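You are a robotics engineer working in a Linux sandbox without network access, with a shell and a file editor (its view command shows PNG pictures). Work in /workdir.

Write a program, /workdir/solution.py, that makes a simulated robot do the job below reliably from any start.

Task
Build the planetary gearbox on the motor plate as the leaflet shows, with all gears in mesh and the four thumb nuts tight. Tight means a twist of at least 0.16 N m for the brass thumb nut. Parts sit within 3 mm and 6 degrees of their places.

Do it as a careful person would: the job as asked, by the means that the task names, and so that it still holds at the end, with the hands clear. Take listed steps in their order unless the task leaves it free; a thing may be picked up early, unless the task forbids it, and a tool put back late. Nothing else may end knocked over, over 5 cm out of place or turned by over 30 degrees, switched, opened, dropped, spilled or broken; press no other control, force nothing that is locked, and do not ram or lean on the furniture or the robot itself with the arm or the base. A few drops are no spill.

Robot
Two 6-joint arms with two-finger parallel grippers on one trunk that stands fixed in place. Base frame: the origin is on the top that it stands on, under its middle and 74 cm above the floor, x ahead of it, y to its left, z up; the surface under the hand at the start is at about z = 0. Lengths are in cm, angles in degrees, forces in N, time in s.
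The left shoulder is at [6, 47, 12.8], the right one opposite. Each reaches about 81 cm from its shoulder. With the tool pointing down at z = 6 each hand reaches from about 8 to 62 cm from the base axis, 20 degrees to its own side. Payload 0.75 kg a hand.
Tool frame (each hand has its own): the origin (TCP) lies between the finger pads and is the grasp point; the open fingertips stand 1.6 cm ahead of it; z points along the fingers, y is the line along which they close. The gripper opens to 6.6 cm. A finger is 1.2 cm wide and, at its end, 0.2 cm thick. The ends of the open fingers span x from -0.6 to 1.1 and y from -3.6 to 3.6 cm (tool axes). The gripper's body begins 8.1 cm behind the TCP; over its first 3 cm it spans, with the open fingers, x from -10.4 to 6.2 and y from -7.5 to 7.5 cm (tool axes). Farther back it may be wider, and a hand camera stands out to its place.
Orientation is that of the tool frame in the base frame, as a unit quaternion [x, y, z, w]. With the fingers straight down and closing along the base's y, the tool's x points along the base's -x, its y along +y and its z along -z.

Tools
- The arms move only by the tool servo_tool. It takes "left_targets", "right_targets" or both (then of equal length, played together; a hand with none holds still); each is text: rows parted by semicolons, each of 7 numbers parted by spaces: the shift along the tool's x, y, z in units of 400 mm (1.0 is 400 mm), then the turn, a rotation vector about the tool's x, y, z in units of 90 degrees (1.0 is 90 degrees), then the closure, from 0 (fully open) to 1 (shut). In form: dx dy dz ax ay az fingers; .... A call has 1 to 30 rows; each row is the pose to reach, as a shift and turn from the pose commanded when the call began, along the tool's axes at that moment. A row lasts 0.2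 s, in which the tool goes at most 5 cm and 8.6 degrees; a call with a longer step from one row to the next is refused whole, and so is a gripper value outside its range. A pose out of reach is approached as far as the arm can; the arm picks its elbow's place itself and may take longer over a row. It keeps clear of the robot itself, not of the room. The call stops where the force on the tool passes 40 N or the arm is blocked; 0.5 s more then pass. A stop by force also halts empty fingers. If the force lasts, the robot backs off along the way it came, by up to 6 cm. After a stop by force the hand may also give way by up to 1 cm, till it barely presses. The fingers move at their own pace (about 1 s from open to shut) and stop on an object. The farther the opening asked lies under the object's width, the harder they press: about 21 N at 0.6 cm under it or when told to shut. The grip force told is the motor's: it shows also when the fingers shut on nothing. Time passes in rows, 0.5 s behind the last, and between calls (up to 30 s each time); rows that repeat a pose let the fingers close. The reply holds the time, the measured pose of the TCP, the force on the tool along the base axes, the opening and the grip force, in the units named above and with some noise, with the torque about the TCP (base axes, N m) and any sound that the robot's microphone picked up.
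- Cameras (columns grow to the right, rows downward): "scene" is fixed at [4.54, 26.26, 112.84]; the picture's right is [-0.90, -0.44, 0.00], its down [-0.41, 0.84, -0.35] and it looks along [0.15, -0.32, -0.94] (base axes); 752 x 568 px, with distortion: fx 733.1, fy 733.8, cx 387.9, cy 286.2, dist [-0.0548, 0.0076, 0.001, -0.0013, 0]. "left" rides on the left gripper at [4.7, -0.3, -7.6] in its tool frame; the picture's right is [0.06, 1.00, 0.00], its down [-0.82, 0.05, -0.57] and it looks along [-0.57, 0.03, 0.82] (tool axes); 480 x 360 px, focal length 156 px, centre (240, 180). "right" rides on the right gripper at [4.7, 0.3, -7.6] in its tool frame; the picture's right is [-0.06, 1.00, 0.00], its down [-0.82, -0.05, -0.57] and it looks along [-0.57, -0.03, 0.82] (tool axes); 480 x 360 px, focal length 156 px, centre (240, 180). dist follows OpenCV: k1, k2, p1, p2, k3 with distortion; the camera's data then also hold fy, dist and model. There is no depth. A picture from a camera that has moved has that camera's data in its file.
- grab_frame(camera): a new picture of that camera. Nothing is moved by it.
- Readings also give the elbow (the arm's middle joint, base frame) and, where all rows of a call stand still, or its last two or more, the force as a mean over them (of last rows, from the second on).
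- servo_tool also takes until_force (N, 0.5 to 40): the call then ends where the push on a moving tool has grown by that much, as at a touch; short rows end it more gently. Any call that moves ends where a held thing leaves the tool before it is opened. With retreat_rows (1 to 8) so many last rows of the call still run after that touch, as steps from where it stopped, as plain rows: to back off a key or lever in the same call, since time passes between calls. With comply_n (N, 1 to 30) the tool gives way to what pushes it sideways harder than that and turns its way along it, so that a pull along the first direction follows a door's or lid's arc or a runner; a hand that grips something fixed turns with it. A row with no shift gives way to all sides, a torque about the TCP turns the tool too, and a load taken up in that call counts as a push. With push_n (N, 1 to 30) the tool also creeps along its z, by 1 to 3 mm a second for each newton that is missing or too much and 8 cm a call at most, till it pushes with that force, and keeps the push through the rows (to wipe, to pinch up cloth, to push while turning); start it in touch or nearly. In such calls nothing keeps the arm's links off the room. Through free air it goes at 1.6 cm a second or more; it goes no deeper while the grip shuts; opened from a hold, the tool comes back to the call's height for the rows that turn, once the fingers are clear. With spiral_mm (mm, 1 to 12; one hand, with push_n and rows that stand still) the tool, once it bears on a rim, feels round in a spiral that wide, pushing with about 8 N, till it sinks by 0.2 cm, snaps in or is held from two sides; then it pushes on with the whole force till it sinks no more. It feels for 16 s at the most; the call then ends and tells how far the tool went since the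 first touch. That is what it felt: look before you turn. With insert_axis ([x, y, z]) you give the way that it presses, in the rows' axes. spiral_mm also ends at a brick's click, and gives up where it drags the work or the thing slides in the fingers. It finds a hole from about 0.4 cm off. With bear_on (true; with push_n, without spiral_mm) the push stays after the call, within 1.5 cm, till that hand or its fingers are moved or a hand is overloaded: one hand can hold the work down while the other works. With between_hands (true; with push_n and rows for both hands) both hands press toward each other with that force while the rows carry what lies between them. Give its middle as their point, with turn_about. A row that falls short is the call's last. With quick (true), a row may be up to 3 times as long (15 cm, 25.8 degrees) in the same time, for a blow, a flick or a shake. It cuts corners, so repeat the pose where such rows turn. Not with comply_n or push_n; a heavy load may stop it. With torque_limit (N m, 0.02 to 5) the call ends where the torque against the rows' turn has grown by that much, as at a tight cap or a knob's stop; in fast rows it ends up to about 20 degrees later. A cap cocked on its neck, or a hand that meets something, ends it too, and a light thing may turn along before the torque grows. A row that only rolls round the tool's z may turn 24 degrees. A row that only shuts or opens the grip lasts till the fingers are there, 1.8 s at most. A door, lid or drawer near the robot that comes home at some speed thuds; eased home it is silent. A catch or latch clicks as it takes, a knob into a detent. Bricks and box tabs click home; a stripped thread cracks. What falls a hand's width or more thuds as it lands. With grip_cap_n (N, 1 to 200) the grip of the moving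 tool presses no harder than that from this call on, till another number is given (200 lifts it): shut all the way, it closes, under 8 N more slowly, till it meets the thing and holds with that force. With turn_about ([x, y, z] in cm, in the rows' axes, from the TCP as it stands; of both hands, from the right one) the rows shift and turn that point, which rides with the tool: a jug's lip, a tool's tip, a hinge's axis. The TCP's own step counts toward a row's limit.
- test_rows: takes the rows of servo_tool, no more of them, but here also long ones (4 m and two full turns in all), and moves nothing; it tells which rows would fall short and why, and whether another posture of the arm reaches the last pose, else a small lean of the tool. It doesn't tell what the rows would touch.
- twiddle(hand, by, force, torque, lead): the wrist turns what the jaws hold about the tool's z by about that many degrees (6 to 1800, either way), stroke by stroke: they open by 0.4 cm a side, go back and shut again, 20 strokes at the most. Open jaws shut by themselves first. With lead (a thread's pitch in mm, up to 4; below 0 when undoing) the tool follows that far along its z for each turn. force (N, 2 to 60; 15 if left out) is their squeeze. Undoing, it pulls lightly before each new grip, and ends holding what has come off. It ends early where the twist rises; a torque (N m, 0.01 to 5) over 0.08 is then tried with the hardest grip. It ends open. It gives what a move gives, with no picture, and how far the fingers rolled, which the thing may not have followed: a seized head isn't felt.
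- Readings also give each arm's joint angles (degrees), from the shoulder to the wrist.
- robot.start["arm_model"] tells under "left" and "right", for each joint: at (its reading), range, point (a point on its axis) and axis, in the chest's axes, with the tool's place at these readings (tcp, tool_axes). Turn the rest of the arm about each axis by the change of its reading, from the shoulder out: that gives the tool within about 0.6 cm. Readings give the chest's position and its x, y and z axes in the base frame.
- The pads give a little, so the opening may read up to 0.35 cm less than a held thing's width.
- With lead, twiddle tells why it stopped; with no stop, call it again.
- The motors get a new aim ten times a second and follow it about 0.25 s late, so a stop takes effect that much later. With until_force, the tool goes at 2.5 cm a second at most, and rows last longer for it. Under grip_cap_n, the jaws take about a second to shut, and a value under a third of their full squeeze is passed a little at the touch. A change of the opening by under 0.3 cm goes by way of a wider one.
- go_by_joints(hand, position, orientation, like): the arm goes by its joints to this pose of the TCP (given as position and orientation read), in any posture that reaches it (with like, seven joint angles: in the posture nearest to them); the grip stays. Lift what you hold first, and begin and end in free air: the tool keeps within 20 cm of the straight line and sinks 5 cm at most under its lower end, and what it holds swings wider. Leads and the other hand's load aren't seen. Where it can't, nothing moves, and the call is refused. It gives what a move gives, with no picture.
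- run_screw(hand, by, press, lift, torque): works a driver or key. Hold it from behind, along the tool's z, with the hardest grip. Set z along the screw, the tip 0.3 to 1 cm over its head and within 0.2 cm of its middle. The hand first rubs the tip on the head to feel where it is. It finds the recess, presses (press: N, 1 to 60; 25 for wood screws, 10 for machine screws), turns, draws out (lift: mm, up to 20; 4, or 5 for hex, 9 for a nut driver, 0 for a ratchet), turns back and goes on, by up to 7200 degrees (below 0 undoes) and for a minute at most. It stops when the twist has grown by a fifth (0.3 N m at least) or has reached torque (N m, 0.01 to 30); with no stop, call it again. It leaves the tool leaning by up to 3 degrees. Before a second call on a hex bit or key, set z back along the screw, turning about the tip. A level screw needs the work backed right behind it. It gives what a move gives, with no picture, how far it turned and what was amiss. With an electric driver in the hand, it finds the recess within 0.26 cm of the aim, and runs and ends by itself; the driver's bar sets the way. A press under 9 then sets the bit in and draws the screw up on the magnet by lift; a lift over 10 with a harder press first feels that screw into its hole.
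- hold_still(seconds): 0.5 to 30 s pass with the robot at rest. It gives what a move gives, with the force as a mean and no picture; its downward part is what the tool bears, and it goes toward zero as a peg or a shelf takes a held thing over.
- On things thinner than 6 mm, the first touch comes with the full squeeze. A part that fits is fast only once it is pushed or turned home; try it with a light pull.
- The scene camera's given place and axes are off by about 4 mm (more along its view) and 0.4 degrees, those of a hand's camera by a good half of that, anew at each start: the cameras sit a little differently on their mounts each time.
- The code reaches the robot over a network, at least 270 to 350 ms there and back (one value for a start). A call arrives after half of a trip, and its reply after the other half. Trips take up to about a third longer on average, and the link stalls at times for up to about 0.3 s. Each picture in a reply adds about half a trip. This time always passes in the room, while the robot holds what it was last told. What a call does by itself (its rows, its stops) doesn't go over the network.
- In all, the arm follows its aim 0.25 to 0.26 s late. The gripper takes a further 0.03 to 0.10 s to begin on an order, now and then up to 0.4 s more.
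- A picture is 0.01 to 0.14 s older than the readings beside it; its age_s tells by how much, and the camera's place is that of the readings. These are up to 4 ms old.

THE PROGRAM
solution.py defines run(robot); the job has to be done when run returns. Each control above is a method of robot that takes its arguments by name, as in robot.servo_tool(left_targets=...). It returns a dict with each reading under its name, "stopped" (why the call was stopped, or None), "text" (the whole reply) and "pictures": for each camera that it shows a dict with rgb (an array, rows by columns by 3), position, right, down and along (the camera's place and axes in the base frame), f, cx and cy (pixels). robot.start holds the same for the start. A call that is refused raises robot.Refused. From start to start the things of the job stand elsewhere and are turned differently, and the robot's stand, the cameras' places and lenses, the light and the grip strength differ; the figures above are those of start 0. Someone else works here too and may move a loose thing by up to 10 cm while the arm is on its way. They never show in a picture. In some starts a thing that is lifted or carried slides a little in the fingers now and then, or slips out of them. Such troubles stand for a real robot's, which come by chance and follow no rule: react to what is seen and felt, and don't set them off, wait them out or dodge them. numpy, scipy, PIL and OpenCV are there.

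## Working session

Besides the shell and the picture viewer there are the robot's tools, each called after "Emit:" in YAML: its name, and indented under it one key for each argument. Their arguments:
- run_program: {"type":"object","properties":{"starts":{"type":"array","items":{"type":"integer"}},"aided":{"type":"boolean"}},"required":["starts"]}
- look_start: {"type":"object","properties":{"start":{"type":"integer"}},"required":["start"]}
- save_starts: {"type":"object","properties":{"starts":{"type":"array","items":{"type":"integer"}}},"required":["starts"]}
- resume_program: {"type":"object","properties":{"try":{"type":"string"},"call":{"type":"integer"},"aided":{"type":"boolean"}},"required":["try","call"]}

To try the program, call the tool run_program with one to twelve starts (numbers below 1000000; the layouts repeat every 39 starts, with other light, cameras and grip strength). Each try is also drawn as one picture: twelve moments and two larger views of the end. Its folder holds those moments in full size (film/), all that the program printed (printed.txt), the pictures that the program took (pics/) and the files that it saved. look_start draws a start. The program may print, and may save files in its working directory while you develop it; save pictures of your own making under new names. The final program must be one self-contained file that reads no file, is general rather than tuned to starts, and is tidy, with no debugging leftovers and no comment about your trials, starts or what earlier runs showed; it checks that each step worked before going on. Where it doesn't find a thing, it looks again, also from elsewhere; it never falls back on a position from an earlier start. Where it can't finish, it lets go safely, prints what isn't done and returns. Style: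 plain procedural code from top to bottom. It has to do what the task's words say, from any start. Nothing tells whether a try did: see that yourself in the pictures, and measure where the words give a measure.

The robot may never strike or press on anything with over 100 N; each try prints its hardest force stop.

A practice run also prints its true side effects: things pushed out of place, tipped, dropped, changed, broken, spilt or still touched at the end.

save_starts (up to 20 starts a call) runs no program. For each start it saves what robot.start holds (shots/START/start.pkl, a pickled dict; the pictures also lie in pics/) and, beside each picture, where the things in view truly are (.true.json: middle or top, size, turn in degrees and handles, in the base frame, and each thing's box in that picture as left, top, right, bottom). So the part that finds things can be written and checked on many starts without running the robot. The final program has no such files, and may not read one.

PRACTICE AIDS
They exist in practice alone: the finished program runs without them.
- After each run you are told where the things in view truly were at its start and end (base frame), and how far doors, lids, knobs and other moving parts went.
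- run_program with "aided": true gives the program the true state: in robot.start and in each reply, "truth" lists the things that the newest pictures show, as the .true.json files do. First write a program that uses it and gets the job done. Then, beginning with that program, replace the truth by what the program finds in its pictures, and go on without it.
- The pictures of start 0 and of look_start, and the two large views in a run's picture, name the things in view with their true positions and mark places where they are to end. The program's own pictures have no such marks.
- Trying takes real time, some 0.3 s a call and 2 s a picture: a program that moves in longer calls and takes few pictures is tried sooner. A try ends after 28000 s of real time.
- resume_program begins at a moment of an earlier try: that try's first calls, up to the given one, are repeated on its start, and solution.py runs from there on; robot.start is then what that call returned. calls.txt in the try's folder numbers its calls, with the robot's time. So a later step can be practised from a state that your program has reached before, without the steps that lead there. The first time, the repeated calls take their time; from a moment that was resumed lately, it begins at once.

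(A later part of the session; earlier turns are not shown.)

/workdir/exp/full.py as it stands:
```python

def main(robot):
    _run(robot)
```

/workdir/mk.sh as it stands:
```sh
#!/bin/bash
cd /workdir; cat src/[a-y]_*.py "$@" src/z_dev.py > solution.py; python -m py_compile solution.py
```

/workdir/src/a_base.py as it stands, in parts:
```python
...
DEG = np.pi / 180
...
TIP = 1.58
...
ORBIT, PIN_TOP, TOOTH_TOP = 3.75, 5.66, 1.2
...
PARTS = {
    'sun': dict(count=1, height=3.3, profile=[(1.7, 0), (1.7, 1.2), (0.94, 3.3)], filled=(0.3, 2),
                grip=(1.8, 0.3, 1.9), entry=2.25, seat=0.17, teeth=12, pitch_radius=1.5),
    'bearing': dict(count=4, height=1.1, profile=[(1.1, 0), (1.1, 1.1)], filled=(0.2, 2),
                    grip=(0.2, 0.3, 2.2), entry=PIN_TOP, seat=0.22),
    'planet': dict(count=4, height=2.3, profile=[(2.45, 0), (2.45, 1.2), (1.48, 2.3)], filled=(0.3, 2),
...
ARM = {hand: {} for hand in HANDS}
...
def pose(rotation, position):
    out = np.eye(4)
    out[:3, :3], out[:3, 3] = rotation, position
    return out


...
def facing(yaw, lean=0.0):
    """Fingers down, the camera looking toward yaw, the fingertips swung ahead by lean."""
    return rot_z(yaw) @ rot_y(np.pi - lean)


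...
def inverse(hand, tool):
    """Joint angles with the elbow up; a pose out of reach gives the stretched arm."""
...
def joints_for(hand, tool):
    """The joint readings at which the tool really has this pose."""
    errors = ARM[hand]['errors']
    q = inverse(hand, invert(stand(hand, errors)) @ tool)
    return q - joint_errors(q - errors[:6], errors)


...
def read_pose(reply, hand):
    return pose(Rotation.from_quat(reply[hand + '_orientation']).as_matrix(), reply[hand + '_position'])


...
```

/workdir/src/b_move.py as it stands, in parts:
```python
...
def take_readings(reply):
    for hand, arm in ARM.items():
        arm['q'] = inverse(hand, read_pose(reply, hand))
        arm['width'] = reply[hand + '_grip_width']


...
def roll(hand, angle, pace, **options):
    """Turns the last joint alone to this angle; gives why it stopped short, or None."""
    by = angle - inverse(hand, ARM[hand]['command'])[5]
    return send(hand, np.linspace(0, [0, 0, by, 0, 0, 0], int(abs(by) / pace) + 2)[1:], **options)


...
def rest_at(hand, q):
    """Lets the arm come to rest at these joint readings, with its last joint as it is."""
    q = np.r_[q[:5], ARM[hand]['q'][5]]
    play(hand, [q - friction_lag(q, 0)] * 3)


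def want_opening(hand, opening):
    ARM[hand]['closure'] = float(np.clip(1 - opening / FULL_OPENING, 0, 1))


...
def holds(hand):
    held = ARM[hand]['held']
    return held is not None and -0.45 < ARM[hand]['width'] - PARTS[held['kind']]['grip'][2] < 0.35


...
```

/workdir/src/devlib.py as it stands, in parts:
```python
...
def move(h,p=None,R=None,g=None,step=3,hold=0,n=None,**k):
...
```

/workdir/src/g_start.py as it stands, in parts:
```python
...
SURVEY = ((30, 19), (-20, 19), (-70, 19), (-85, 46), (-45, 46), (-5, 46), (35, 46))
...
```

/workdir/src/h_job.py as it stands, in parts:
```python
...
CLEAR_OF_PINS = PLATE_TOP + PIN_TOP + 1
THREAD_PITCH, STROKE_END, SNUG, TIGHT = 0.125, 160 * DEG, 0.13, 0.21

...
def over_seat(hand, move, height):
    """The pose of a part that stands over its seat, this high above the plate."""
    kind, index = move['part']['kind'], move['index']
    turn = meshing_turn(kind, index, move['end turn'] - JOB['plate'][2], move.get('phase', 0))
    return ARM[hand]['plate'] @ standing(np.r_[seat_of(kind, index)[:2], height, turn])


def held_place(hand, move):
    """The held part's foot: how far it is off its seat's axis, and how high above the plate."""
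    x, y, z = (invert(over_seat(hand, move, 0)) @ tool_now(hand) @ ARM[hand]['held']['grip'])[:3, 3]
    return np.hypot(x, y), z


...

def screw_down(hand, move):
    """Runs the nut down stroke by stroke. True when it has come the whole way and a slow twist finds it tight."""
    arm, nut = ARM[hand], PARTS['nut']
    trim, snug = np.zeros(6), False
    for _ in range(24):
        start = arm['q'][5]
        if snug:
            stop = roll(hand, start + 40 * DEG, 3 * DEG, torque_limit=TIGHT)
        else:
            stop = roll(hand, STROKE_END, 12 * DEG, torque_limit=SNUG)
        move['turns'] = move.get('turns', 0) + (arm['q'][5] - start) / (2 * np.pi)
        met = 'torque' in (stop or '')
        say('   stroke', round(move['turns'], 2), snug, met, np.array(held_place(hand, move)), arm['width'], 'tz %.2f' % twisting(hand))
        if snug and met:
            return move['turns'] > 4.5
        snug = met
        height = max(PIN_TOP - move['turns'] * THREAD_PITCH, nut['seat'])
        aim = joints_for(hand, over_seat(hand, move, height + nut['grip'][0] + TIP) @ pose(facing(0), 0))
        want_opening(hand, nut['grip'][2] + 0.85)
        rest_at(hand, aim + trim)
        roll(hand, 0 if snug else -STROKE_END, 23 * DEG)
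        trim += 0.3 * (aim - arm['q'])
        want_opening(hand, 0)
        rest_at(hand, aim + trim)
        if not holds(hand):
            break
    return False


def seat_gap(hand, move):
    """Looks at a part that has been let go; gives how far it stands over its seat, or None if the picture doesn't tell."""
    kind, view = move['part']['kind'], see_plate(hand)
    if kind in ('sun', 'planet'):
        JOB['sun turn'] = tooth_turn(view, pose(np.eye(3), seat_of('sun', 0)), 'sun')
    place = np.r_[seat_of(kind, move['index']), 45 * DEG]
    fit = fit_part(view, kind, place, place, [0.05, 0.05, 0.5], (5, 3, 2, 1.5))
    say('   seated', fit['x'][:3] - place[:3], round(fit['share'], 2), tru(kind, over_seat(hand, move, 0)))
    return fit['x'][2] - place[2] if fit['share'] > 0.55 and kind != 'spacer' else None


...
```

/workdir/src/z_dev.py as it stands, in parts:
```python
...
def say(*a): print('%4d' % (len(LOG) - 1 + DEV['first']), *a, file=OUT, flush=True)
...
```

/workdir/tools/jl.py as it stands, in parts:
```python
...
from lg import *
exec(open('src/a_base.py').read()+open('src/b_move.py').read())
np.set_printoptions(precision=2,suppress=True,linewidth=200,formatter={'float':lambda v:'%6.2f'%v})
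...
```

```bash
cd /workdir; grep -vE "plate| t |locate" runs/025_start0/trace.txt | sed 's/TRUE.*//' | cut -c1-100 | tail -90
```

```text
 344 MOVE nut [13.18 24.49] left (0, 0) 1 0.4 
 351    held [-0.2   0.87 -0.    0.01 -0.01 -0.01] 0.79 2.4 
 353    held [-0.52 -0.03  0.    0.02 -0.   -0.05] 0.77 2.4 
 355    held [ 0.3   0.09  0.   -0.01  0.    0.02] 0.78 2.4 
 355    above [0.12 6.18] 
 356    worked [0.04 5.67] [1.9, -1.6, 11.9]
 357    stroke 0.46 False False [0.06 5.59] 2.35 tz -0.05
 361    stroke 1.34 False False [0.06 5.11] 2.35 tz -0.02
 365    stroke 2.23 False False [0.05 5.22] 2.4 tz 0.01
 369    stroke 3.12 False False [0.05 5.34] 2.36 tz -0.07
 373    stroke 4.01 False False [0.07 5.  ] 2.36 tz -0.01
 377    stroke 4.89 False False [0.06 4.87] 2.4 tz -0.07
 381    stroke 5.78 False False [0.06 5.05] 2.35 tz -0.01
 385    stroke 5.97 False True [0.1  4.98] 2.4 tz 0.11
 389    stroke 6.03 True True [0.1  5.27] 2.35 tz 0.05
 392    seated [-0.03  0.01  0.  ] 0.82 
 392 MOVE nut [21.41 -5.38] right (0, 0) 3 0.7 
 407    held [-0.14  0.55  0.   -0.05 -0.03 -0.08] 0.84 2.38 
 410    held [-0.54  0.89  0.   -0.01  0.01  0.02] 0.76 2.38 
 412    held [ 0.46  0.07  0.    0.19 -0.01 -0.06] 0.87 2.35 
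 412    above [0.05 5.73] 
 413    worked [0.03 5.73] [-0.3, -0.6, 12.8]
 414    stroke 0.43 False False [0.18 5.6 ] 2.35 tz -0.04
 418    stroke 1.32 False False [0.04 5.65] 2.36 tz 0.00
 422    stroke 2.21 False False [0.15 5.54] 2.4 tz -0.03
 426    stroke 3.09 False False [0.06 5.16] 2.35 tz -0.01
 430    stroke 3.98 False False [0.04 5.03] 2.38 tz -0.02
 434    stroke 4.87 False False [0.02 4.95] 2.4 tz -0.01
 438    stroke 5.75 False False [0.12 4.67] 2.35 tz -0.05
 442    stroke 5.96 False True [0.21 4.76] 2.38 tz 0.05
 446    stroke 6.04 True True [0.16 4.99] 2.35 tz 0.12
 449    seated [-0.08 -0.02  0.07] 0.82 
 449 MOVE nut [41.78 30.41] left (0, 0) [18.  3.  0.] 2.6 
 458    held [-0.3  -0.29 -0.    0.17  0.    0.12] 0.66 2.35 
 463 MOVE nut [17.96  3.13] right (0, 0) 2 0.1 
 473    held [-0.04  1.4   0.    0.   -0.03  0.11] 0.76 2.36 
 475    held [-0.09 -0.34  0.    0.01 -0.   -0.03] 0.83 2.36 
 477    held [ 0.17 -0.49  0.    0.02 -0.   -0.  ] 0.84 2.36 
 477    above [0.18 6.41] 
 478    worked [0.1  5.73] [-0.9, -3.4, 10.8]
 479    stroke 0.46 False False [0.16 5.65] 2.35 tz -0.04
 483    stroke 1.34 False False [0.04 5.32] 2.4 tz -0.03
 487    stroke 2.23 False False [0.08 5.35] 2.36 tz -0.00
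 491    stroke 3.12 False False [0.06 5.34] 2.36 tz -0.03
 495    stroke 4.0 False False [0.12 5.33] 2.4 tz -0.01
 499    stroke 4.89 False False [0.03 5.2 ] 2.35 tz -0.04
 503    stroke 5.78 False False [0.03 5.17] 2.4 tz -0.04
 507    stroke 6.0 False True [0.12 5.21] 2.36 tz 0.23
 511    stroke 6.05 True True [0.06 5.19] 2.35 tz 0.14
 514    seated [-0.06 -0.04  0.19] 0.82 
 514 MOVE nut [50.56  4.82] left (20, 0) [18.  3.  0.] 3.3 
 526    held [-0.8   1.13 -0.   -0.02 -0.03 -0.12] 0.82 2.4 
 531 MOVE nut [18.07  3.06] right (0, 0) 0 0.1 
 541    held [ 0.22  1.27 -0.   -0.   -0.02  0.14] 0.77 2.4 
 543    held [ 0.55  0.64  0.   -0.04 -0.    0.02] 0.63 2.4 
 545    held [-0.62  0.    0.    0.02 -0.01 -0.02] 0.76 2.4 
 545    above [0.21 6.1 ] 
 546    worked [0.17 5.76] [-4.0, -5.2, 10.2]
 547    stroke 0.46 False False [0.13 5.65] 2.4 tz -0.06
 551    stroke 1.35 False False [0.33 6.27] 2.35 tz -0.02
 555    stroke 2.24 False False [0.12 5.81] 2.38 tz -0.03
 559    stroke 3.12 False False [0.11 5.32] 2.4 tz -0.05
 563    stroke 4.01 False False [0.25 5.33] 2.35 tz -0.03
 567    stroke 4.9 False False [0.12 5.2 ] 2.4 tz -0.02
 571    stroke 5.78 False False [0.22 5.05] 2.4 tz -0.03
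 575    stroke 5.99 False True [0.24 4.7 ] 2.35 tz 0.15
 579    stroke 6.0 True True [0.22 4.93] 2.35 tz 0.09
 582    seated [-0.06 -0.05  0.09] 0.83 
 582 True
```

```bash
cd /workdir; cat > exp/nut5.py <<'E'

def main(robot):
    hand = 'right'
    q0 = robot.start['right_joint angles'][6]
    def go(by, c=1):
        r = robot.servo_tool(right_targets=';'.join(['0 0 0 0 0 %f %f' % (by / 90, c)] * 4))
        return r, np.array(r['right_wrist_torque']) @ read_pose(r, hand)[:3, 2]
    out = []
    for by in [0] + [1] * 8 + [2] * 5:
        r, tz = go(by)
        out.append('%.1f:%.2f' % (q0 - r['right_joint angles'][6], -tz))
    print(' '.join(out))
E
./mk.sh exp/nut5.py
```

```text
(no output)
```

Emit:
resume_program:
  try: "025_start0"
  call: 446

```text
start 0: the program ran to its end; ended at 900 s after 14 calls; force stops 0; side effects: gb nut is still touched; picture: runs/026_start0/film.png
truly, at the start (base frame, cm): sun gear middle [7.6, -20.9, 1.7], turned -109.0 degrees; planet bearing middle [49.7, -0.5, 0.6], turned -67.0 degrees; planet gear middle [16.9, 4.8, 1.2], turned -68.0 degrees; pin spacer middle [30.1, -26.7, 1.3], turned -9.0 degrees; planet bearing middle [44.4, -1.0, 0.6], turned 26.0 degrees; planet gear middle [40.8, 7.0, 1.2], turned -8.0 degrees; pin spacer middle [22.3, -1.1, 1.3], turned 153.0 degrees; planet bearing middle [58.1, -35.8, 0.6], turned -2.0 degrees; planet gear middle [32.0, -37.7, 1.2], turned -160.0 degrees; pin spacer middle [20.0, -15.5, 1.3], turned -156.0 degrees; planet bearing middle [49.0, -33.0, 0.6], turned -15.0 degrees; planet gear middle [49.1, -19.0, 1.2], turned -79.0 degrees; pin spacer middle [9.8, -12.2, 1.3], turned 152.0 degrees; ring gear middle [29.0, 16.6, 1.2], turned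 -91.0 degrees; cross brace middle [45.0, 18.4, 0.5], turned -42.0 degrees; brass thumb nut middle [21.1, -5.3, 0.9], turned -71.0 degrees
truly, at the end (base frame, cm): sun gear middle [33.5, -5.0, 7.6], turned -105.0 degrees; planet gear middle [36.1, -2.4, 7.1], turned -84.0 degrees; planet gear middle [30.8, -2.3, 7.1], turned 46.0 degrees; pin spacer middle [36.1, -2.4, 8.4], turned 40.0 degrees; planet gear middle [30.9, -7.6, 7.1], turned -126.0 degrees; planet gear middle [36.1, -7.6, 7.1], turned 4.0 degrees; pin spacer middle [30.8, -2.4, 8.4], turned 128.0 degrees; ring gear middle [33.4, -5.1, 7.0], turned -45.0 degrees; cross brace middle [33.5, -5.0, 10.2], turned -135.0 degrees; brass thumb nut middle [36.2, -7.7, 11.5], turned 151.0 degrees; brass thumb nut middle [50.3, 4.8, 0.9], turned -111.0 degrees; brass thumb nut middle [41.4, 30.1, 0.9], turned 87.0 degrees; brass thumb nut middle [30.8, -2.3, 11.5], turned -128.0 degrees; gearbox leaflet middle [63.4, -5.0, 13.3], turned -90.0 degrees; box leaflet middle [54.4, 69.0, 13.3], turned -90.0 degrees
0.1:-0.13 0.1:-0.00 0.0:0.13 -0.3:0.24 -1.1:0.23 -2.3:0.25 -3.0:0.27 -4.0:0.24 -5.1:0.30 -6.8:0.27 -8.9:0.29 -10.8:0.30 -13.3:0.28 -15.2:0.22
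```

Emit:
resume_program:
  try: "025_start0"
  call: 579

```text
start 0: the program ran to its end; ended at 1227 s after 14 calls; force stops 0; side effects: gb nut is still touched; picture: runs/027_start0/film.png
truly, at the start (base frame, cm): sun gear middle [7.6, -20.9, 1.7], turned -109.0 degrees; planet bearing middle [49.7, -0.5, 0.6], turned -67.0 degrees; planet gear middle [16.9, 4.8, 1.2], turned -68.0 degrees; pin spacer middle [30.1, -26.7, 1.3], turned -9.0 degrees; planet bearing middle [44.4, -1.0, 0.6], turned 26.0 degrees; planet gear middle [40.8, 7.0, 1.2], turned -8.0 degrees; pin spacer middle [22.3, -1.1, 1.3], turned 153.0 degrees; planet bearing middle [58.1, -35.8, 0.6], turned -2.0 degrees; planet gear middle [32.0, -37.7, 1.2], turned -160.0 degrees; pin spacer middle [20.0, -15.5, 1.3], turned -156.0 degrees; planet bearing middle [49.0, -33.0, 0.6], turned -15.0 degrees; planet gear middle [49.1, -19.0, 1.2], turned -79.0 degrees; pin spacer middle [9.8, -12.2, 1.3], turned 152.0 degrees; ring gear middle [29.0, 16.6, 1.2], turned -91.0 degrees; cross brace middle [45.0, 18.4, 0.5], turned -42.0 degrees; brass thumb nut middle [21.1, -5.3, 0.9], turned -71.0 degrees
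truly, at the end (base frame, cm): sun gear middle [33.5, -5.0, 7.6], turned -105.0 degrees; planet gear middle [36.1, -2.4, 7.1], turned -84.0 degrees; planet gear middle [30.8, -2.3, 7.1], turned 46.0 degrees; planet gear middle [30.9, -7.6, 7.1], turned -126.0 degrees; planet gear middle [36.1, -7.6, 7.1], turned 4.0 degrees; ring gear middle [33.4, -5.1, 7.0], turned -45.0 degrees; cross brace middle [33.5, -5.0, 10.2], turned -135.0 degrees; brass thumb nut middle [36.2, -7.7, 11.5], turned 159.0 degrees; brass thumb nut middle [36.2, -2.3, 11.5], turned -149.0 degrees; brass thumb nut middle [30.8, -7.7, 11.5], turned 28.0 degrees; brass thumb nut middle [30.8, -2.3, 11.5], turned -128.0 degrees; gear motor middle [23.5, 49.0, 0.9], turned -70.0 degrees; teal kit box right lid wing middle [30.7, 59.6, 0.2], turned to 0.0 degrees (shut 90.0, open 0.0); teal kit box right back ear middle [22.0, 58.6, 0.2], turned to 0.0 degrees (shut 90.0, open 0.0); gearbox leaflet middle [63.4, -5.0, 13.3], turned -90.0 degrees; teal kit box right side middle [13.1, 58.6, 0.2], turned to 0.0 degrees (shut 90.0, open 0.0)
truly, parts that move: teal kit box right back ear turns from 90 (shut) to 0 (open) degrees: 0 at the start, 0 to 0 on the way, 0 at the end; teal kit box right lid wing turns from 90 (shut) to 0 (open) degrees: 0 at the start, 0 to 0 on the way, 0 at the end; teal kit box right side turns from 90 (shut) to 0 (open) degrees: 0 at the start, 0 to 0 on the way, 0 at the end
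0.0:-0.11 -0.1:-0.01 -0.2:0.20 -0.7:0.21 -1.3:0.27 -2.6:0.24 -3.1:0.29 -4.3:0.24 -5.3:0.29 -7.4:0.25 -9.6:0.25 -11.3:0.29 -13.4:0.27 -15.2:0.26
```

```bash
cd /workdir; python - <<'E'
s=open('src/h_job.py').read()
a=s.index('def screw_down'); b=s.index('def seat_gap')
s=s[:a]+'''def tighten(hand):
    """Twists the held nut on in small steps until it resists well; gives the twist that was read twice."""
    twists = [0, 0]
    for _ in range(9):
        if twists[-2] < TIGHT + 0.09 and not roll(hand, ARM[hand]['q'][5] + 6 * DEG, 3 * DEG):
            twists = sorted(twists + [ARM[hand]['twist']])
    say('   twists', np.array(twists[2:]))
    return twists[-2]


def screw_down(hand, move):
    """Runs the nut down stroke by stroke. True when it has come the whole way and, gripped anew, is found tight."""
    arm, nut = ARM[hand], PARTS['nut']
    trim, snug = np.zeros(6), False
    for _ in range(20):
        start = arm['q'][5]
        if snug and tighten(hand) > TIGHT + 0.05:
            return move['turns'] > 4.5
        snug = not snug and 'torque' in (roll(hand, STROKE_END, 12 * DEG, torque_limit=SNUG) or '')
        move['turns'] = move.get('turns', 0) + (arm['q'][5] - start) / (2 * np.pi)
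        say('   stroke', round(move['turns'], 2), snug, np.array(held_place(hand, move)), arm['width'], 'tz %.2f' % arm['twist'])
        height = max(PIN_TOP - move['turns'] * THREAD_PITCH, nut['seat'])
        aim = joints_for(hand, over_seat(hand, move, height + nut['grip'][0] + TIP) @ pose(facing(0), 0))
        want_opening(hand, nut['grip'][2] + 0.85)
        rest_at(hand, aim + trim)
        roll(hand, 0 if snug else -STROKE_END, 23 * DEG)
        trim += 0.3 * (aim - arm['q'])
        want_opening(hand, 0)
        rest_at(hand, aim + trim)
        if not holds(hand):
            break
    return False


'''+s[b:]
s=s.replace("THREAD_PITCH, STROKE_END, SNUG, TIGHT = 0.125, 160 * DEG, 0.13, 0.21","THREAD_PITCH, STROKE_END = 0.125, 160 * DEG\nSNUG, TIGHT = 0.13, 0.16  # N m")
open('src/h_job.py','w').write(s)
s=open('src/b_move.py').read()
s=s.replace('''        arm['q'] = inverse(hand, read_pose(reply, hand))
        arm['width'] = reply[hand + '_grip_width']
''','''        tool = read_pose(reply, hand)
        arm['q'], arm['width'] = inverse(hand, tool), reply[hand + '_grip_width']
        arm['twist'] = -tool[:3, 2] @ reply[hand + '_wrist_torque']
''')
open('src/b_move.py','w').write(s)
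E
sed -i '/^def twisting/d' src/z_dev.py
cat > tools/sm.sh <<'E'
#!/bin/bash
# short summary of a batch
for d in /workdir/runs/$1_*; do echo "== $(basename $d) $(grep -c seated $d/trace.txt) seated, $(grep ' t ' $d/trace.txt | tail -1) $(tail -1 $d/printed.txt | cut -c1-80)"; grep -E "LOST|NOT |SURVEY|Error|!! |RETRY|ASIDE|CAUGHT|SLID" $d/trace.txt | sed 's/servo_tool//; s/the commanded pose is now the measured one//' | cut -c1-${2:-130} | head -${3:-7}; done
E
./mk.sh exp/full.py
```

```text
(no output)
```

Emit:
run_program:
  starts: [40,42,44,46,48,51,52,53,55,56,57,58]
  aided: true

```text
start 40: the program ran to its end; ended at 1193 s after 601 calls; force stops 0; side effects: none; picture: runs/028_start40/film.png
truly, at the start (base frame, cm): sun gear middle [21.4, -9.9, 1.7], turned -155.0 degrees; planet bearing middle [16.8, -21.9, 0.6], turned -16.0 degrees; planet gear middle [12.1, -5.4, 1.2], turned -129.0 degrees; pin spacer middle [40.5, -13.8, 1.3], turned 67.0 degrees; planet bearing middle [13.7, -34.3, 0.6], turned 51.0 degrees; planet gear middle [33.9, -13.7, 1.2], turned -102.0 degrees; pin spacer middle [50.7, -27.1, 1.3], turned -114.0 degrees; planet bearing middle [33.4, 15.2, 0.6], turned -48.0 degrees; planet gear middle [31.2, -35.8, 1.2], turned 122.0 degrees; pin spacer middle [47.1, -14.7, 1.3], turned 160.0 degrees; planet bearing middle [44.5, -25.8, 0.6], turned -63.0 degrees; planet gear middle [46.6, -3.4, 1.2], turned -66.0 degrees; pin spacer middle [55.4, -28.7, 1.3], turned 81.0 degrees; ring gear middle [17.9, 18.1, 1.2], turned -166.0 degrees; cross brace middle [44.2, 19.2, 0.5], turned 78.0 degrees; brass thumb nut middle [40.3, 32.4, 0.9], turned -24.0 degrees
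truly, at the end (base frame, cm): sun gear middle [33.5, 0.0, 7.6], turned -155.0 degrees; planet gear middle [30.9, 2.6, 7.1], turned -102.0 degrees; pin spacer middle [30.8, -2.7, 8.4], turned 84.0 degrees; planet gear middle [36.1, -2.6, 7.1], turned -160.0 degrees; pin spacer middle [36.1, 2.7, 8.4], turned -95.0 degrees; planet gear middle [30.8, -2.6, 7.1], turned 167.0 degrees; planet gear middle [36.1, 2.7, 7.1], turned -89.0 degrees; pin spacer middle [30.9, 2.6, 8.4], turned 130.0 degrees; ring gear middle [33.4, 0.1, 7.0], turned 140.0 degrees; cross brace middle [33.5, 0.0, 10.2], turned 45.0 degrees; brass thumb nut middle [30.8, 2.7, 11.5], turned -54.0 degrees; brass thumb nut middle [36.2, 2.7, 11.5], turned 94.0 degrees; brass thumb nut middle [36.2, -2.7, 11.5], turned -158.0 degrees; brass thumb nut middle [30.8, -2.7, 11.5], turned -72.0 degrees; clamp nut middle [27.0, -54.0, 8.4], turned -90.0 degrees; fan guard middle [27.0, -62.0, 6.2], turned -90.0 degrees
The gearbox is built and its four nuts are tight.

start 42: the program ran to its end; ended at 1277 s after 631 calls; force stops 0; side effects: none; picture: runs/028_start42/film.png
truly, at the start (base frame, cm): sun gear middle [14.5, -9.7, 1.7], turned 154.0 degrees; planet bearing middle [23.4, -40.4, 0.6], turned 128.0 degrees; planet gear middle [19.2, 19.0, 1.2], turned -21.0 degrees; pin spacer middle [21.2, -11.0, 1.3], turned -40.0 degrees; planet bearing middle [57.9, -24.2, 0.6], turned 146.0 degrees; planet gear middle [10.1, 5.3, 1.2], turned -61.0 degrees; pin spacer middle [34.0, -23.1, 1.3], turned 74.0 degrees; planet bearing middle [23.9, -22.4, 0.6], turned -38.0 degrees; planet gear middle [-0.3, -19.2, 1.2], turned 115.0 degrees; pin spacer middle [38.9,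 -20.9, 1.3], turned -151.0 degrees; planet bearing middle [42.9, -25.0, 0.6], turned 166.0 degrees; planet gear middle [31.7, -16.0, 1.2], turned 92.0 degrees; pin spacer middle [6.7, -21.0, 1.3], turned -4.0 degrees; ring gear middle [24.1, 33.5, 1.2], turned 0.0 degrees; cross brace middle [41.0, 0.1, 0.5], turned -12.0 degrees; brass thumb nut middle [7.1, 33.9, 0.9], turned 50.0 degrees
truly, at the end (base frame, cm): sun gear middle [28.5, 5.0, 7.6], turned -157.0 degrees; planet gear middle [31.1, 2.4, 7.1], turned 20.0 degrees; planet gear middle [31.2, 7.7, 7.1], turned -69.0 degrees; planet gear middle [25.8, 7.6, 7.1], turned 120.0 degrees; planet gear middle [25.8, 2.4, 7.1], turned 88.0 degrees; ring gear middle [28.4, 5.0, 7.0], turned -32.0 degrees; cross brace middle [28.5, 5.0, 10.2], turned -45.0 degrees; brass thumb nut middle [25.8, 2.3, 11.5], turned -158.0 degrees; brass thumb nut middle [25.8, 7.7, 11.5], turned 2.0 degrees; brass thumb nut middle [31.2, 2.3, 11.5], turned 155.0 degrees; brass thumb nut middle [31.2, 7.7, 11.5], turned 119.0 degrees; clamp nut middle [22.0, -49.0, 8.4], turned -90.0 degrees; fan guard middle [22.0, -57.0, 6.2], turned -90.0 degrees; cooling fan middle [22.0, -57.0, 5.9], turned -90.0 degrees; fan deck middle [22.0, -57.0, 4.8], turned -90.0 degrees; clamp nut middle [22.0, -65.0, 8.4], turned -90.0 degrees
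The gearbox is built and its four nuts are tight.

start 44: the program ran to its end; ended at 1153 s after 594 calls; force stops 0; side effects: none; picture: runs/028_start44/film.png
truly, at the start (base frame, cm): sun gear middle [35.4, -18.3, 1.7], turned -172.0 degrees; planet bearing middle [47.1, -11.2, 0.6], turned -115.0 degrees; planet gear middle [44.3, -36.1, 1.2], turned -99.0 degrees; pin spacer middle [25.4, -12.7, 1.3], turned -55.0 degrees; planet bearing middle [44.8, -27.5, 0.6], turned 134.0 degrees; planet gear middle [27.2, -22.3, 1.2], turned -1.0 degrees; pin spacer middle [36.7, -31.2, 1.3], turned 161.0 degrees; planet bearing middle [34.0, -35.9, 0.6], turned -59.0 degrees; planet gear middle [19.2, -12.5, 1.2], turned 118.0 degrees; pin spacer middle [48.8, -21.6, 1.3], turned 63.0 degrees; planet bearing middle [30.0, -29.7, 0.6], turned -64.0 degrees; planet gear middle [45.9, 2.6, 1.2], turned -118.0 degrees; pin spacer middle [47.0, -17.7, 1.3], turned 116.0 degrees; ring gear middle [22.5, 19.9, 1.2], turned -50.0 degrees; cross brace middle [39.4, 35.6, 0.5], turned -178.0 degrees; brass thumb nut middle [10.8, 33.4, 0.9], turned -143.0 degrees
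truly, at the end (base frame, cm): sun gear middle [33.5, 0.0, 7.6], turned -143.0 degrees; planet gear middle [30.8, -2.6, 7.1], turned -62.0 degrees; planet gear middle [36.1, -2.6, 7.1], turned 109.0 degrees; planet gear middle [30.9, 2.7, 7.1], turned 149.0 degrees; planet gear middle [36.1, 2.6, 7.1], turned 121.0 degrees; ring gear middle [33.4, 0.0, 7.0], turned -59.0 degrees; cross brace middle [33.5, 0.0, 10.2], turned 135.0 degrees; brass thumb nut middle [36.2, -2.6, 11.5], turned -145.0 degrees; brass thumb nut middle [36.2, 2.7, 11.5], turned -146.0 degrees; brass thumb nut middle [30.8, -2.6, 11.5], turned 97.0 degrees; brass thumb nut middle [30.8, 2.7, 11.5], turned 9.0 degrees; clamp nut middle [27.0, -54.0, 8.4], turned -90.0 degrees; fan guard middle [27.0, -62.0, 6.2], turned -90.0 degrees; cooling fan middle [27.0, -62.0, 5.9], turned -90.0 degrees; burnt stepper driver middle [23.5, -44.5, 1.2], turned -76.0 degrees; fan deck middle [27.0, -62.0, 4.8], turned -90.0 degrees
The gearbox is built and its four nuts are tight.

start 46: the program ran to its end; ended at 1276 s after 646 calls; force stops 0; side effects: none; picture: runs/028_start46/film.png
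truly, at the start (base frame, cm): sun gear middle [27.2, -14.1, 1.7], turned -97.0 degrees; planet bearing middle [43.0, -5.6, 0.6], turned -101.0 degrees; planet gear middle [46.8, 9.2, 1.2], turned -13.0 degrees; pin spacer middle [24.5, -19.1, 1.3], turned 10.0 degrees; planet bearing middle [28.7, 1.3, 0.6], turned 140.0 degrees; planet gear middle [53.5, -15.2, 1.2], turned -29.0 degrees; pin spacer middle [20.8, 3.8, 1.3], turned 177.0 degrees; planet bearing middle [47.4, -3.5, 0.6], turned -129.0 degrees; planet gear middle [40.2, -23.4, 1.2], turned -84.0 degrees; pin spacer middle [22.8, 9.3, 1.3], turned -142.0 degrees; planet bearing middle [16.5, 6.0, 0.6], turned -60.0 degrees; planet gear middle [11.8, -8.8, 1.2], turned 9.0 degrees; pin spacer middle [23.2, -1.5, 1.3], turned -40.0 degrees; ring gear middle [10.0, 20.6, 1.2], turned -137.0 degrees; cross brace middle [41.8, 34.2, 0.5], turned 14.0 degrees; brass thumb nut middle [58.1, 39.4, 0.9], turned -133.0 degrees
truly, at the end (base frame, cm): sun gear middle [33.5, 15.0, 7.6], turned -82.0 degrees; planet gear middle [30.9, 17.7, 7.1], turned -12.0 degrees; planet gear middle [36.2, 17.6, 7.1], turned -21.0 degrees; pin spacer middle [30.8, 12.4, 8.4], turned -172.0 degrees; planet gear middle [30.9, 12.4, 7.1], turned -79.0 degrees; planet gear middle [36.2, 12.4, 7.1], turned 50.0 degrees; ring gear middle [33.6, 15.0, 7.0], turned -118.0 degrees; cross brace middle [33.5, 15.0, 10.2], turned -45.0 degrees; brass thumb nut middle [30.8, 17.7, 11.5], turned 98.0 degrees; brass thumb nut middle [30.8, 12.4, 11.5], turned -18.0 degrees; brass thumb nut middle [36.1, 12.4, 11.5], turned 126.0 degrees; brass thumb nut middle [36.1, 17.7, 11.5], turned -143.0 degrees; clamp nut middle [27.0, -55.0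, 8.4], turned -90.0 degrees; fan guard middle [27.0, -47.0, 6.2], turned -90.0 degrees; cooling fan middle [27.0, -47.0, 5.9], turned -90.0 degrees; clamp nut middle [27.0, -39.0, 8.4], turned -90.0 degrees
The gearbox is built and its four nuts are tight.

start 48: the program ran to its end; ended at 1320 s after 652 calls; force stops 0; side effects: none; picture: runs/028_start48/film.png
truly, at the start (base frame, cm): sun gear middle [47.4, -8.3, 1.7], turned -10.0 degrees; planet bearing middle [22.6, -7.7, 0.6], turned 107.0 degrees; planet gear middle [16.4, -12.1, 1.2], turned 117.0 degrees; pin spacer middle [37.5, -24.2, 1.3], turned 134.0 degrees; planet bearing middle [36.6, -38.7, 0.6], turned -54.0 degrees; planet gear middle [5.6, -20.5, 1.2], turned -110.0 degrees; pin spacer middle [15.8, 3.7, 1.3], turned -3.0 degrees; planet bearing middle [47.2, 1.7, 0.6], turned 178.0 degrees; planet gear middle [42.7, -16.2, 1.2], turned -89.0 degrees; pin spacer middle [41.6, -27.0, 1.3], turned 115.0 degrees; planet bearing middle [26.8, -17.0, 0.6], turned 98.0 degrees; planet gear middle [22.5, -29.5, 1.2], turned 121.0 degrees; pin spacer middle [33.4, -14.3, 1.3], turned -68.0 degrees; ring gear middle [17.4, 21.2, 1.2], turned 167.0 degrees; cross brace middle [42.6, 21.6, 0.5], turned -97.0 degrees; brass thumb nut middle [14.8, 37.0, 0.9], turned -46.0 degrees
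truly, at the end (base frame, cm): sun gear middle [33.5, 0.0, 7.6], turned 31.0 degrees; planet gear middle [30.9, 2.6, 7.1], turned 134.0 degrees; planet gear middle [30.8, -2.6, 7.1], turned -158.0 degrees; planet gear middle [36.1, -2.6, 7.1], turned -148.0 degrees; planet gear middle [36.2, 2.6, 7.1], turned 125.0 degrees; ring gear middle [33.4, 0.0, 7.0], turned 153.0 degrees; cross brace middle [33.5, 0.0, 10.2], turned -135.0 degrees; brass thumb nut middle [36.2, -2.7, 11.5], turned -73.0 degrees; brass thumb nut middle [30.8, 2.7, 11.5], turned 105.0 degrees; brass thumb nut middle [30.8, -2.7, 11.5], turned 25.0 degrees; brass thumb nut middle [36.2, 2.7, 11.5], turned -119.0 degrees; clamp nut middle [27.0, -54.0, 8.4], turned -90.0 degrees; fan guard middle [27.0, -62.0, 6.2], turned -90.0 degrees; cooling fan middle [27.0, -62.0, 5.9], turned -90.0 degrees; burnt stepper driver middle [23.5, -44.5, 1.2], turned -76.0 degrees; fan deck middle [27.0, -62.0, 4.8], turned -90.0 degrees
The gearbox is built and its four nuts are tight.

start 51: the program ran to its end; ended at 1201 s after 626 calls; force stops 0; side effects: none; picture: runs/028_start51/film.png
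truly, at the start (base frame, cm): sun gear middle [45.7, -13.7, 1.7], turned 161.0 degrees; planet bearing middle [19.7, -4.5, 0.6], turned -104.0 degrees; planet gear middle [36.0, -50.4, 1.2], turned 20.0 degrees; pin spacer middle [50.2, -43.9, 1.3], turned -97.0 degrees; planet bearing middle [47.5, -21.6, 0.6], turned 112.0 degrees; planet gear middle [46.7, -32.2, 1.2], turned -27.0 degrees; pin spacer middle [27.4, -23.6, 1.3], turned -156.0 degrees; planet bearing middle [20.0, -13.8, 0.6], turned -68.0 degrees; planet gear middle [41.7, 5.8, 1.2], turned -158.0 degrees; pin spacer middle [39.4, -20.8, 1.3], turned -167.0 degrees; planet bearing middle [21.0, -32.4, 0.6], turned 5.0 degrees; planet gear middle [37.9, -27.2, 1.2], turned -179.0 degrees; pin spacer middle [36.3, -34.1, 1.3], turned 85.0 degrees; ring gear middle [15.3, 6.3, 1.2], turned 175.0 degrees; cross brace middle [35.9, 20.1, 0.5], turned 61.0 degrees; brass thumb nut middle [12.5, 26.6, 0.9], turned -95.0 degrees
truly, at the end (base frame, cm): sun gear middle [33.5, -10.0, 7.6], turned -153.0 degrees; planet gear middle [30.9, -12.6, 7.1], turned 67.0 degrees; planet gear middle [30.9, -7.4, 7.1], turned 118.0 degrees; planet gear middle [36.1, -12.6, 7.1], turned -104.0 degrees; planet gear middle [36.1, -7.4, 7.1], turned -175.0 degrees; ring gear middle [33.5, -10.1, 7.0], turned -168.0 degrees; cross brace middle [33.5, -10.0, 10.2], turned 135.0 degrees; brass thumb nut middle [36.2, -7.3, 11.5], turned -113.0 degrees; brass thumb nut middle [30.8, -7.3, 11.5], turned -137.0 degrees; brass thumb nut middle [30.8, -12.7, 11.5], turned -136.0 degrees; brass thumb nut middle [36.2, -12.7, 11.5], turned 24.0 degrees; clamp nut middle [27.0, -64.0, 8.4], turned -90.0 degrees; burnt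 stepper driver middle [23.5, -54.5, 1.2], turned -76.0 degrees; gear motor middle [23.5, 44.0, 0.9], turned -70.0 degrees; teal kit box right lid wing middle [30.7, 54.6, 0.2], turned to 0.0 degrees (shut 90.0, open 0.0); fan guard middle [27.0, -72.0, 6.2], turned -90.0 degrees
truly, parts that move: teal kit box right lid wing turns from 90 (shut) to 0 (open) degrees: 0 at the start, 0 to 0 on the way, 0 at the end
The gearbox is built and its four nuts are tight.

start 52: the program ran to its end; ended at 1161 s after 602 calls; force stops 0; side effects: none; picture: runs/028_start52/film.png
truly, at the start (base frame, cm): sun gear middle [47.9, -0.6, 1.7], turned 106.0 degrees; planet bearing middle [41.6, -31.1, 0.6], turned -10.0 degrees; planet gear middle [46.2, -12.1, 1.2], turned 176.0 degrees; pin spacer middle [42.3, -23.4, 1.3], turned -34.0 degrees; planet bearing middle [28.9, -22.7, 0.6], turned -168.0 degrees; planet gear middle [8.6, -13.8, 1.2], turned 141.0 degrees; pin spacer middle [50.7, -18.5, 1.3], turned -119.0 degrees; planet bearing middle [45.1, -18.5, 0.6], turned 85.0 degrees; planet gear middle [27.8, -15.2, 1.2], turned -167.0 degrees; pin spacer middle [49.8, -27.0, 1.3], turned -100.0 degrees; planet bearing middle [23.9, -27.3, 0.6], turned -147.0 degrees; planet gear middle [46.8, 7.9, 1.2], turned 60.0 degrees; pin spacer middle [39.4, -17.7, 1.3], turned 145.0 degrees; ring gear middle [19.1, 13.2, 1.2], turned -11.0 degrees; cross brace middle [37.9, 24.8, 0.5], turned -60.0 degrees; brass thumb nut middle [18.9, 33.8, 0.9], turned 111.0 degrees
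truly, at the end (base frame, cm): sun gear middle [33.5, 0.0, 7.6], turned 71.0 degrees; planet gear middle [36.1, -2.6, 7.1], turned -91.0 degrees; pin spacer middle [30.8, -2.6, 8.4], turned -10.0 degrees; planet gear middle [36.1, 2.6, 7.1], turned 98.0 degrees; planet gear middle [30.9, -2.6, 7.1], turned -163.0 degrees; pin spacer middle [30.9, 2.7, 8.4], turned -72.0 degrees; planet gear middle [30.8, 2.7, 7.1], turned 126.0 degrees; ring gear middle [33.5, 0.1, 7.0], turned -21.0 degrees; cross brace middle [33.5, 0.0, 10.2], turned -135.0 degrees; brass thumb nut middle [36.2, -2.7, 11.5], turned -178.0 degrees; brass thumb nut middle [30.8, 2.7, 11.5], turned 106.0 degrees; brass thumb nut middle [30.8, -2.7, 11.5], turned -26.0 degrees; brass thumb nut middle [36.2, 2.7, 11.5], turned -130.0 degrees; clamp nut middle [27.0, -54.0, 8.4], turned -90.0 degrees; fan guard middle [27.0, -62.0, 6.2], turned -90.0 degrees; cooling fan middle [27.0, -62.0, 5.9], turned -90.0 degrees
The gearbox is built and its four nuts are tight.

start 53: the program ran to its end; ended at 820 s after 460 calls; force stops 0; side effects: none; picture: runs/028_start53/film.png
truly, at the start (base frame, cm): sun gear middle [29.4, -15.1, 1.7], turned -137.0 degrees; planet bearing middle [11.5, -29.6, 0.6], turned 154.0 degrees; planet gear middle [19.6, -17.9, 1.2], turned -122.0 degrees; pin spacer middle [16.8, -26.1, 1.3], turned -176.0 degrees; planet bearing middle [46.4, -33.4, 0.6], turned -105.0 degrees; planet gear middle [20.8, -35.8, 1.2], turned 98.0 degrees; pin spacer middle [28.8, -25.1, 1.3], turned 70.0 degrees; planet bearing middle [47.8, -20.1, 0.6], turned 147.0 degrees; planet gear middle [15.5, -2.8, 1.2], turned -134.0 degrees; pin spacer middle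 [44.9, -1.1, 1.3], turned -33.0 degrees; planet bearing middle [23.8, 4.6, 0.6], turned 99.0 degrees; planet gear middle [37.0, -15.1, 1.2], turned -104.0 degrees; pin spacer middle [31.7, -21.2, 1.3], turned 6.0 degrees; ring gear middle [21.0, 21.1, 1.2], turned 8.0 degrees; cross brace middle [40.8, 17.9, 0.5], turned -110.0 degrees; brass thumb nut middle [33.5, 28.5, 0.9], turned -101.0 degrees
truly, at the end (base frame, cm): sun gear middle [33.5, 0.0, 7.6], turned -113.0 degrees; planet gear middle [36.1, 2.6, 7.1], turned -139.0 degrees; pin spacer middle [36.2, -2.7, 8.4], turned 175.0 degrees; planet gear middle [36.1, -2.6, 7.1], turned -170.0 degrees; pin spacer middle [30.9, 2.7, 8.4], turned 81.0 degrees; planet gear middle [30.9, 2.7, 7.1], turned -111.0 degrees; pin spacer middle [38.2, 3.2, 8.9], turned -71.0 degrees; planet gear middle [30.9, -2.6, 7.1], turned -121.0 degrees; pin spacer middle [30.9, -2.7, 8.4], turned 6.0 degrees; ring gear middle [33.4, 0.1, 7.0], turned -21.0 degrees; cross brace middle [40.8, 17.9, 0.5], turned -110.0 degrees; brass thumb nut middle [33.5, 28.5, 0.9], turned -101.0 degrees; brass thumb nut middle [38.2, 28.6, 0.9], turned 76.0 degrees; brass thumb nut middle [27.7, 34.8, 0.9], turned 137.0 degrees; brass thumb nut middle [46.1, 38.6, 0.9], turned 128.0 degrees; clamp nut middle [27.0, -54.0, 8.4], turned -90.0 degrees
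Not fitted: 1 spacer, 1 brace, 4 nut

start 55: the program ran to its end; ended at 1306 s after 678 calls; force stops 0; side effects: none; picture: runs/028_start55/film.png
truly, at the start (base frame, cm): sun gear middle [41.2, -15.3, 1.7], turned -149.0 degrees; planet bearing middle [28.3, -28.0, 0.6], turned 140.0 degrees; planet gear middle [15.8, -35.9, 1.2], turned -78.0 degrees; pin spacer middle [32.5, -24.7, 1.3], turned 100.0 degrees; planet bearing middle [50.1, -35.1, 0.6], turned 115.0 degrees; planet gear middle [11.3, -2.2, 1.2], turned 77.0 degrees; pin spacer middle [51.1, -15.1, 1.3], turned -59.0 degrees; planet bearing middle [31.0, -44.5, 0.6], turned 24.0 degrees; planet gear middle [47.8, -5.5, 1.2], turned -155.0 degrees; pin spacer middle [49.5, -30.8, 1.3], turned -18.0 degrees; planet bearing middle [6.6, -18.0, 0.6], turned -11.0 degrees; planet gear middle [22.3, -12.8, 1.2], turned -37.0 degrees; pin spacer middle [37.8, -40.9, 1.3], turned -18.0 degrees; ring gear middle [7.6, 28.7, 1.2], turned 12.0 degrees; cross brace middle [24.7, 16.5, 0.5], turned 66.0 degrees; brass thumb nut middle [16.4, 6.2, 0.9], turned 66.0 degrees
truly, at the end (base frame, cm): sun gear middle [33.5, 0.0, 7.6], turned -108.0 degrees; planet gear middle [36.1, -2.6, 7.1], turned 6.0 degrees; pin spacer middle [30.8, 2.6, 8.4], turned 127.0 degrees; planet gear middle [36.1, 2.7, 7.1], turned 177.0 degrees; pin spacer middle [36.1, 2.7, 8.4], turned -51.0 degrees; planet gear middle [30.9, 2.7, 7.1], turned -93.0 degrees; pin spacer middle [36.1, -2.6, 8.4], turned 21.0 degrees; planet gear middle [30.8, -2.6, 7.1], turned -66.0 degrees; pin spacer middle [30.9, -2.7, 8.4], turned 31.0 degrees; ring gear middle [33.4, 0.1, 7.0], turned 23.0 degrees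; cross brace middle [33.5, -0.1, 10.2], turned -45.0 degrees; brass thumb nut middle [36.2, -2.7, 11.5], turned 80.0 degrees; brass thumb nut middle [30.8, -2.7, 11.5], turned -26.0 degrees; brass thumb nut middle [36.2, 2.7, 11.5], turned 1.0 degrees; brass thumb nut middle [30.8, 2.7, 11.5], turned -48.0 degrees; clamp nut middle [27.0, -54.0, 8.4], turned -90.0 degrees
The gearbox is built and its four nuts are tight.

start 56: the program ran to its end; ended at 1295 s after 663 calls; force stops 0; side effects: none; picture: runs/028_start56/film.png
truly, at the start (base frame, cm): sun gear middle [37.2, -9.3, 1.7], turned 176.0 degrees; planet bearing middle [12.5, -17.6, 0.6], turned -151.0 degrees; planet gear middle [28.2, -8.7, 1.2], turned -113.0 degrees; pin spacer middle [23.9, 13.4, 1.3], turned -176.0 degrees; planet bearing middle [48.8, -4.4, 0.6], turned -62.0 degrees; planet gear middle [11.5, 2.1, 1.2], turned 137.0 degrees; pin spacer middle [45.7, 9.4, 1.3], turned -3.0 degrees; planet bearing middle [46.6, -11.2, 0.6], turned -43.0 degrees; planet gear middle [12.3, -7.7, 1.2], turned 109.0 degrees; pin spacer middle [40.4, -36.7, 1.3], turned 165.0 degrees; planet bearing middle [47.3, -32.6, 0.6], turned -151.0 degrees; planet gear middle [48.6, -18.7, 1.2], turned -11.0 degrees; pin spacer middle [42.1, -20.4, 1.3], turned 84.0 degrees; ring gear middle [29.3, 26.0, 1.2], turned -85.0 degrees; cross brace middle [45.4, 23.2, 0.5], turned -47.0 degrees; brass thumb nut middle [34.4, 41.1, 0.9], turned 166.0 degrees
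truly, at the end (base frame, cm): sun gear middle [33.5, 5.0, 7.6], turned 180.0 degrees; planet gear middle [30.8, 2.4, 7.1], turned -115.0 degrees; planet gear middle [36.1, 7.6, 7.1], turned -156.0 degrees; planet gear middle [30.9, 7.6, 7.1], turned 156.0 degrees; planet gear middle [36.1, 2.4, 7.1], turned 74.0 degrees; ring gear middle [33.5, 4.9, 7.0], turned -116.0 degrees; cross brace middle [33.5, 5.0, 10.2], turned -45.0 degrees; brass thumb nut middle [30.8, 7.7, 11.5], turned 121.0 degrees; brass thumb nut middle [15.8, 43.8, 0.9], turned 170.0 degrees; brass thumb nut middle [36.2, 7.7, 11.5], turned -86.0 degrees; brass thumb nut middle [36.2, 2.3, 11.5], turned -156.0 degrees; clamp nut middle [27.0, -49.0, 8.4], turned -90.0 degrees; fan guard middle [27.0, -57.0, 6.2], turned -90.0 degrees; cooling fan middle [27.0, -57.0, 5.9], turned -90.0 degrees; fan deck middle [27.0, -57.0, 4.8], turned -90.0 degrees; clamp nut middle [27.0, -65.0, 8.4], turned -90.0 degrees
truly, parts that move: teal kit box right back ear turns from 90 (shut) to 0 (open) degrees: 0 at the start, 0 to 0 on the way, 0 at the end; teal kit box right lid wing turns from 90 (shut) to 0 (open) degrees: 0 at the start, 0 to 0 on the way, 0 at the end; teal kit box right side turns from 90 (shut) to 0 (open) degrees: 0 at the start, 0 to 0 on the way, 0 at the end; teal kit box lid turns from 90 (shut) to 0 (open) degrees: -0 at the start, -0 to -0 on the way, -0 at the end
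Not fitted: 1 nut

start 57: the program ran to its end; ended at 1328 s after 650 calls; force stops 0; side effects: none; picture: runs/028_start57/film.png
truly, at the start (base frame, cm): sun gear middle [41.6, 5.8, 1.7], turned 1.0 degrees; planet bearing middle [19.5, -11.3, 0.6], turned 52.0 degrees; planet gear middle [17.9, -18.4, 1.2], turned 63.0 degrees; pin spacer middle [31.3, -20.7, 1.3], turned -137.0 degrees; planet bearing middle [6.7, -5.1, 0.6], turned -37.0 degrees; planet gear middle [16.8, 3.0, 1.2], turned 25.0 degrees; pin spacer middle [37.6, -24.1, 1.3], turned 113.0 degrees; planet bearing middle [14.8, -26.7, 0.6], turned -96.0 degrees; planet gear middle [42.6, -1.8, 1.2], turned 26.0 degrees; pin spacer middle [4.8, -9.3, 1.3], turned 120.0 degrees; planet bearing middle [30.8, -13.6, 0.6], turned -28.0 degrees; planet gear middle [41.0, -11.2, 1.2], turned -73.0 degrees; pin spacer middle [33.6, -30.5, 1.3], turned 144.0 degrees; ring gear middle [26.7, 21.8, 1.2], turned -151.0 degrees; cross brace middle [41.6, 48.3, 0.5], turned -162.0 degrees; brass thumb nut middle [12.8, 12.4, 0.9], turned 58.0 degrees
truly, at the end (base frame, cm): sun gear middle [28.5, 5.0, 7.6], turned -48.0 degrees; planet gear middle [25.8, 2.4, 7.1], turned 56.0 degrees; planet gear middle [25.9, 7.7, 7.1], turned -13.0 degrees; pin spacer middle [25.9, 7.7, 8.4], turned 137.0 degrees; planet gear middle [31.1, 7.6, 7.1], turned -43.0 degrees; planet gear middle [31.1, 2.4, 7.1], turned 27.0 degrees; ring gear middle [28.5, 5.0, 7.0], turned -172.0 degrees; cross brace middle [28.5, 5.0, 10.2], turned 134.0 degrees; brass thumb nut middle [31.1, 7.7, 11.5], turned 85.0 degrees; brass thumb nut middle [18.4, 50.1, 0.9], turned 9.0 degrees; brass thumb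 nut middle [31.2, 2.4, 11.5], turned 57.0 degrees; brass thumb nut middle [25.8, 7.7, 11.5], turned -36.0 degrees; clamp nut middle [22.0, -49.0, 8.4], turned -90.0 degrees; fan guard middle [22.0, -57.0, 6.2], turned -90.0 degrees; cooling fan middle [22.0, -57.0, 5.9], turned -90.0 degrees; fan deck middle [22.0, -57.0, 4.8], turned -90.0 degrees
Not fitted: 1 nut

start 58: the program ran to its end; ended at 1292 s after 666 calls; force stops 0; side effects: none; picture: runs/028_start58/film.png
truly, at the start (base frame, cm): sun gear middle [24.6, -10.9, 1.7], turned -65.0 degrees; planet bearing middle [44.6, -31.1, 0.6], turned -88.0 degrees; planet gear middle [22.3, 15.4, 1.2], turned -170.0 degrees; pin spacer middle [27.6, -33.5, 1.3], turned 174.0 degrees; planet bearing middle [15.4, -24.6, 0.6], turned 76.0 degrees; planet gear middle [8.6, -9.7, 1.2], turned 29.0 degrees; pin spacer middle [10.5, -29.9, 1.3], turned -27.0 degrees; planet bearing middle [47.2, -21.1, 0.6], turned -32.0 degrees; planet gear middle [46.4, 16.4, 1.2], turned 109.0 degrees; pin spacer middle [53.5, -19.4, 1.3], turned 0.0 degrees; planet bearing middle [33.1, -36.2, 0.6], turned 23.0 degrees; planet gear middle [45.4, -4.6, 1.2], turned -109.0 degrees; pin spacer middle [19.9, -4.8, 1.3], turned -171.0 degrees; ring gear middle [25.8, 28.5, 1.2], turned -91.0 degrees; cross brace middle [56.1, 34.6, 0.5], turned -156.0 degrees; brass thumb nut middle [36.2, 42.8, 0.9], turned 83.0 degrees
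truly, at the end (base frame, cm): sun gear middle [33.5, 5.0, 7.6], turned -90.0 degrees; planet gear middle [36.1, 2.4, 7.1], turned -144.0 degrees; pin spacer middle [36.2, 2.4, 8.4], turned -154.0 degrees; planet gear middle [30.8, 2.4, 7.1], turned 3.0 degrees; planet gear middle [30.8, 7.7, 7.1], turned 93.0 degrees; pin spacer middle [30.8, 7.7, 8.4], turned 27.0 degrees; planet gear middle [36.1, 7.7, 7.1], turned -173.0 degrees; pin spacer middle [30.8, 2.4, 8.4], turned -163.0 degrees; ring gear middle [33.4, 5.1, 7.0], turned -124.0 degrees; cross brace middle [33.5, 5.0, 10.2], turned 45.0 degrees; brass thumb nut middle [30.8, 2.4, 11.5], turned 31.0 degrees; brass thumb nut middle [36.1, 7.7, 11.5], turned -110.0 degrees; brass thumb nut middle [36.2, 2.4, 11.5], turned -58.0 degrees; brass thumb nut middle [30.8, 7.7, 11.5], turned -152.0 degrees; clamp nut middle [27.0, -49.0, 8.4], turned -90.0 degrees; fan guard middle [27.0, -57.0, 6.2], turned -90.0 degrees
The gearbox is built and its four nuts are tight.
```

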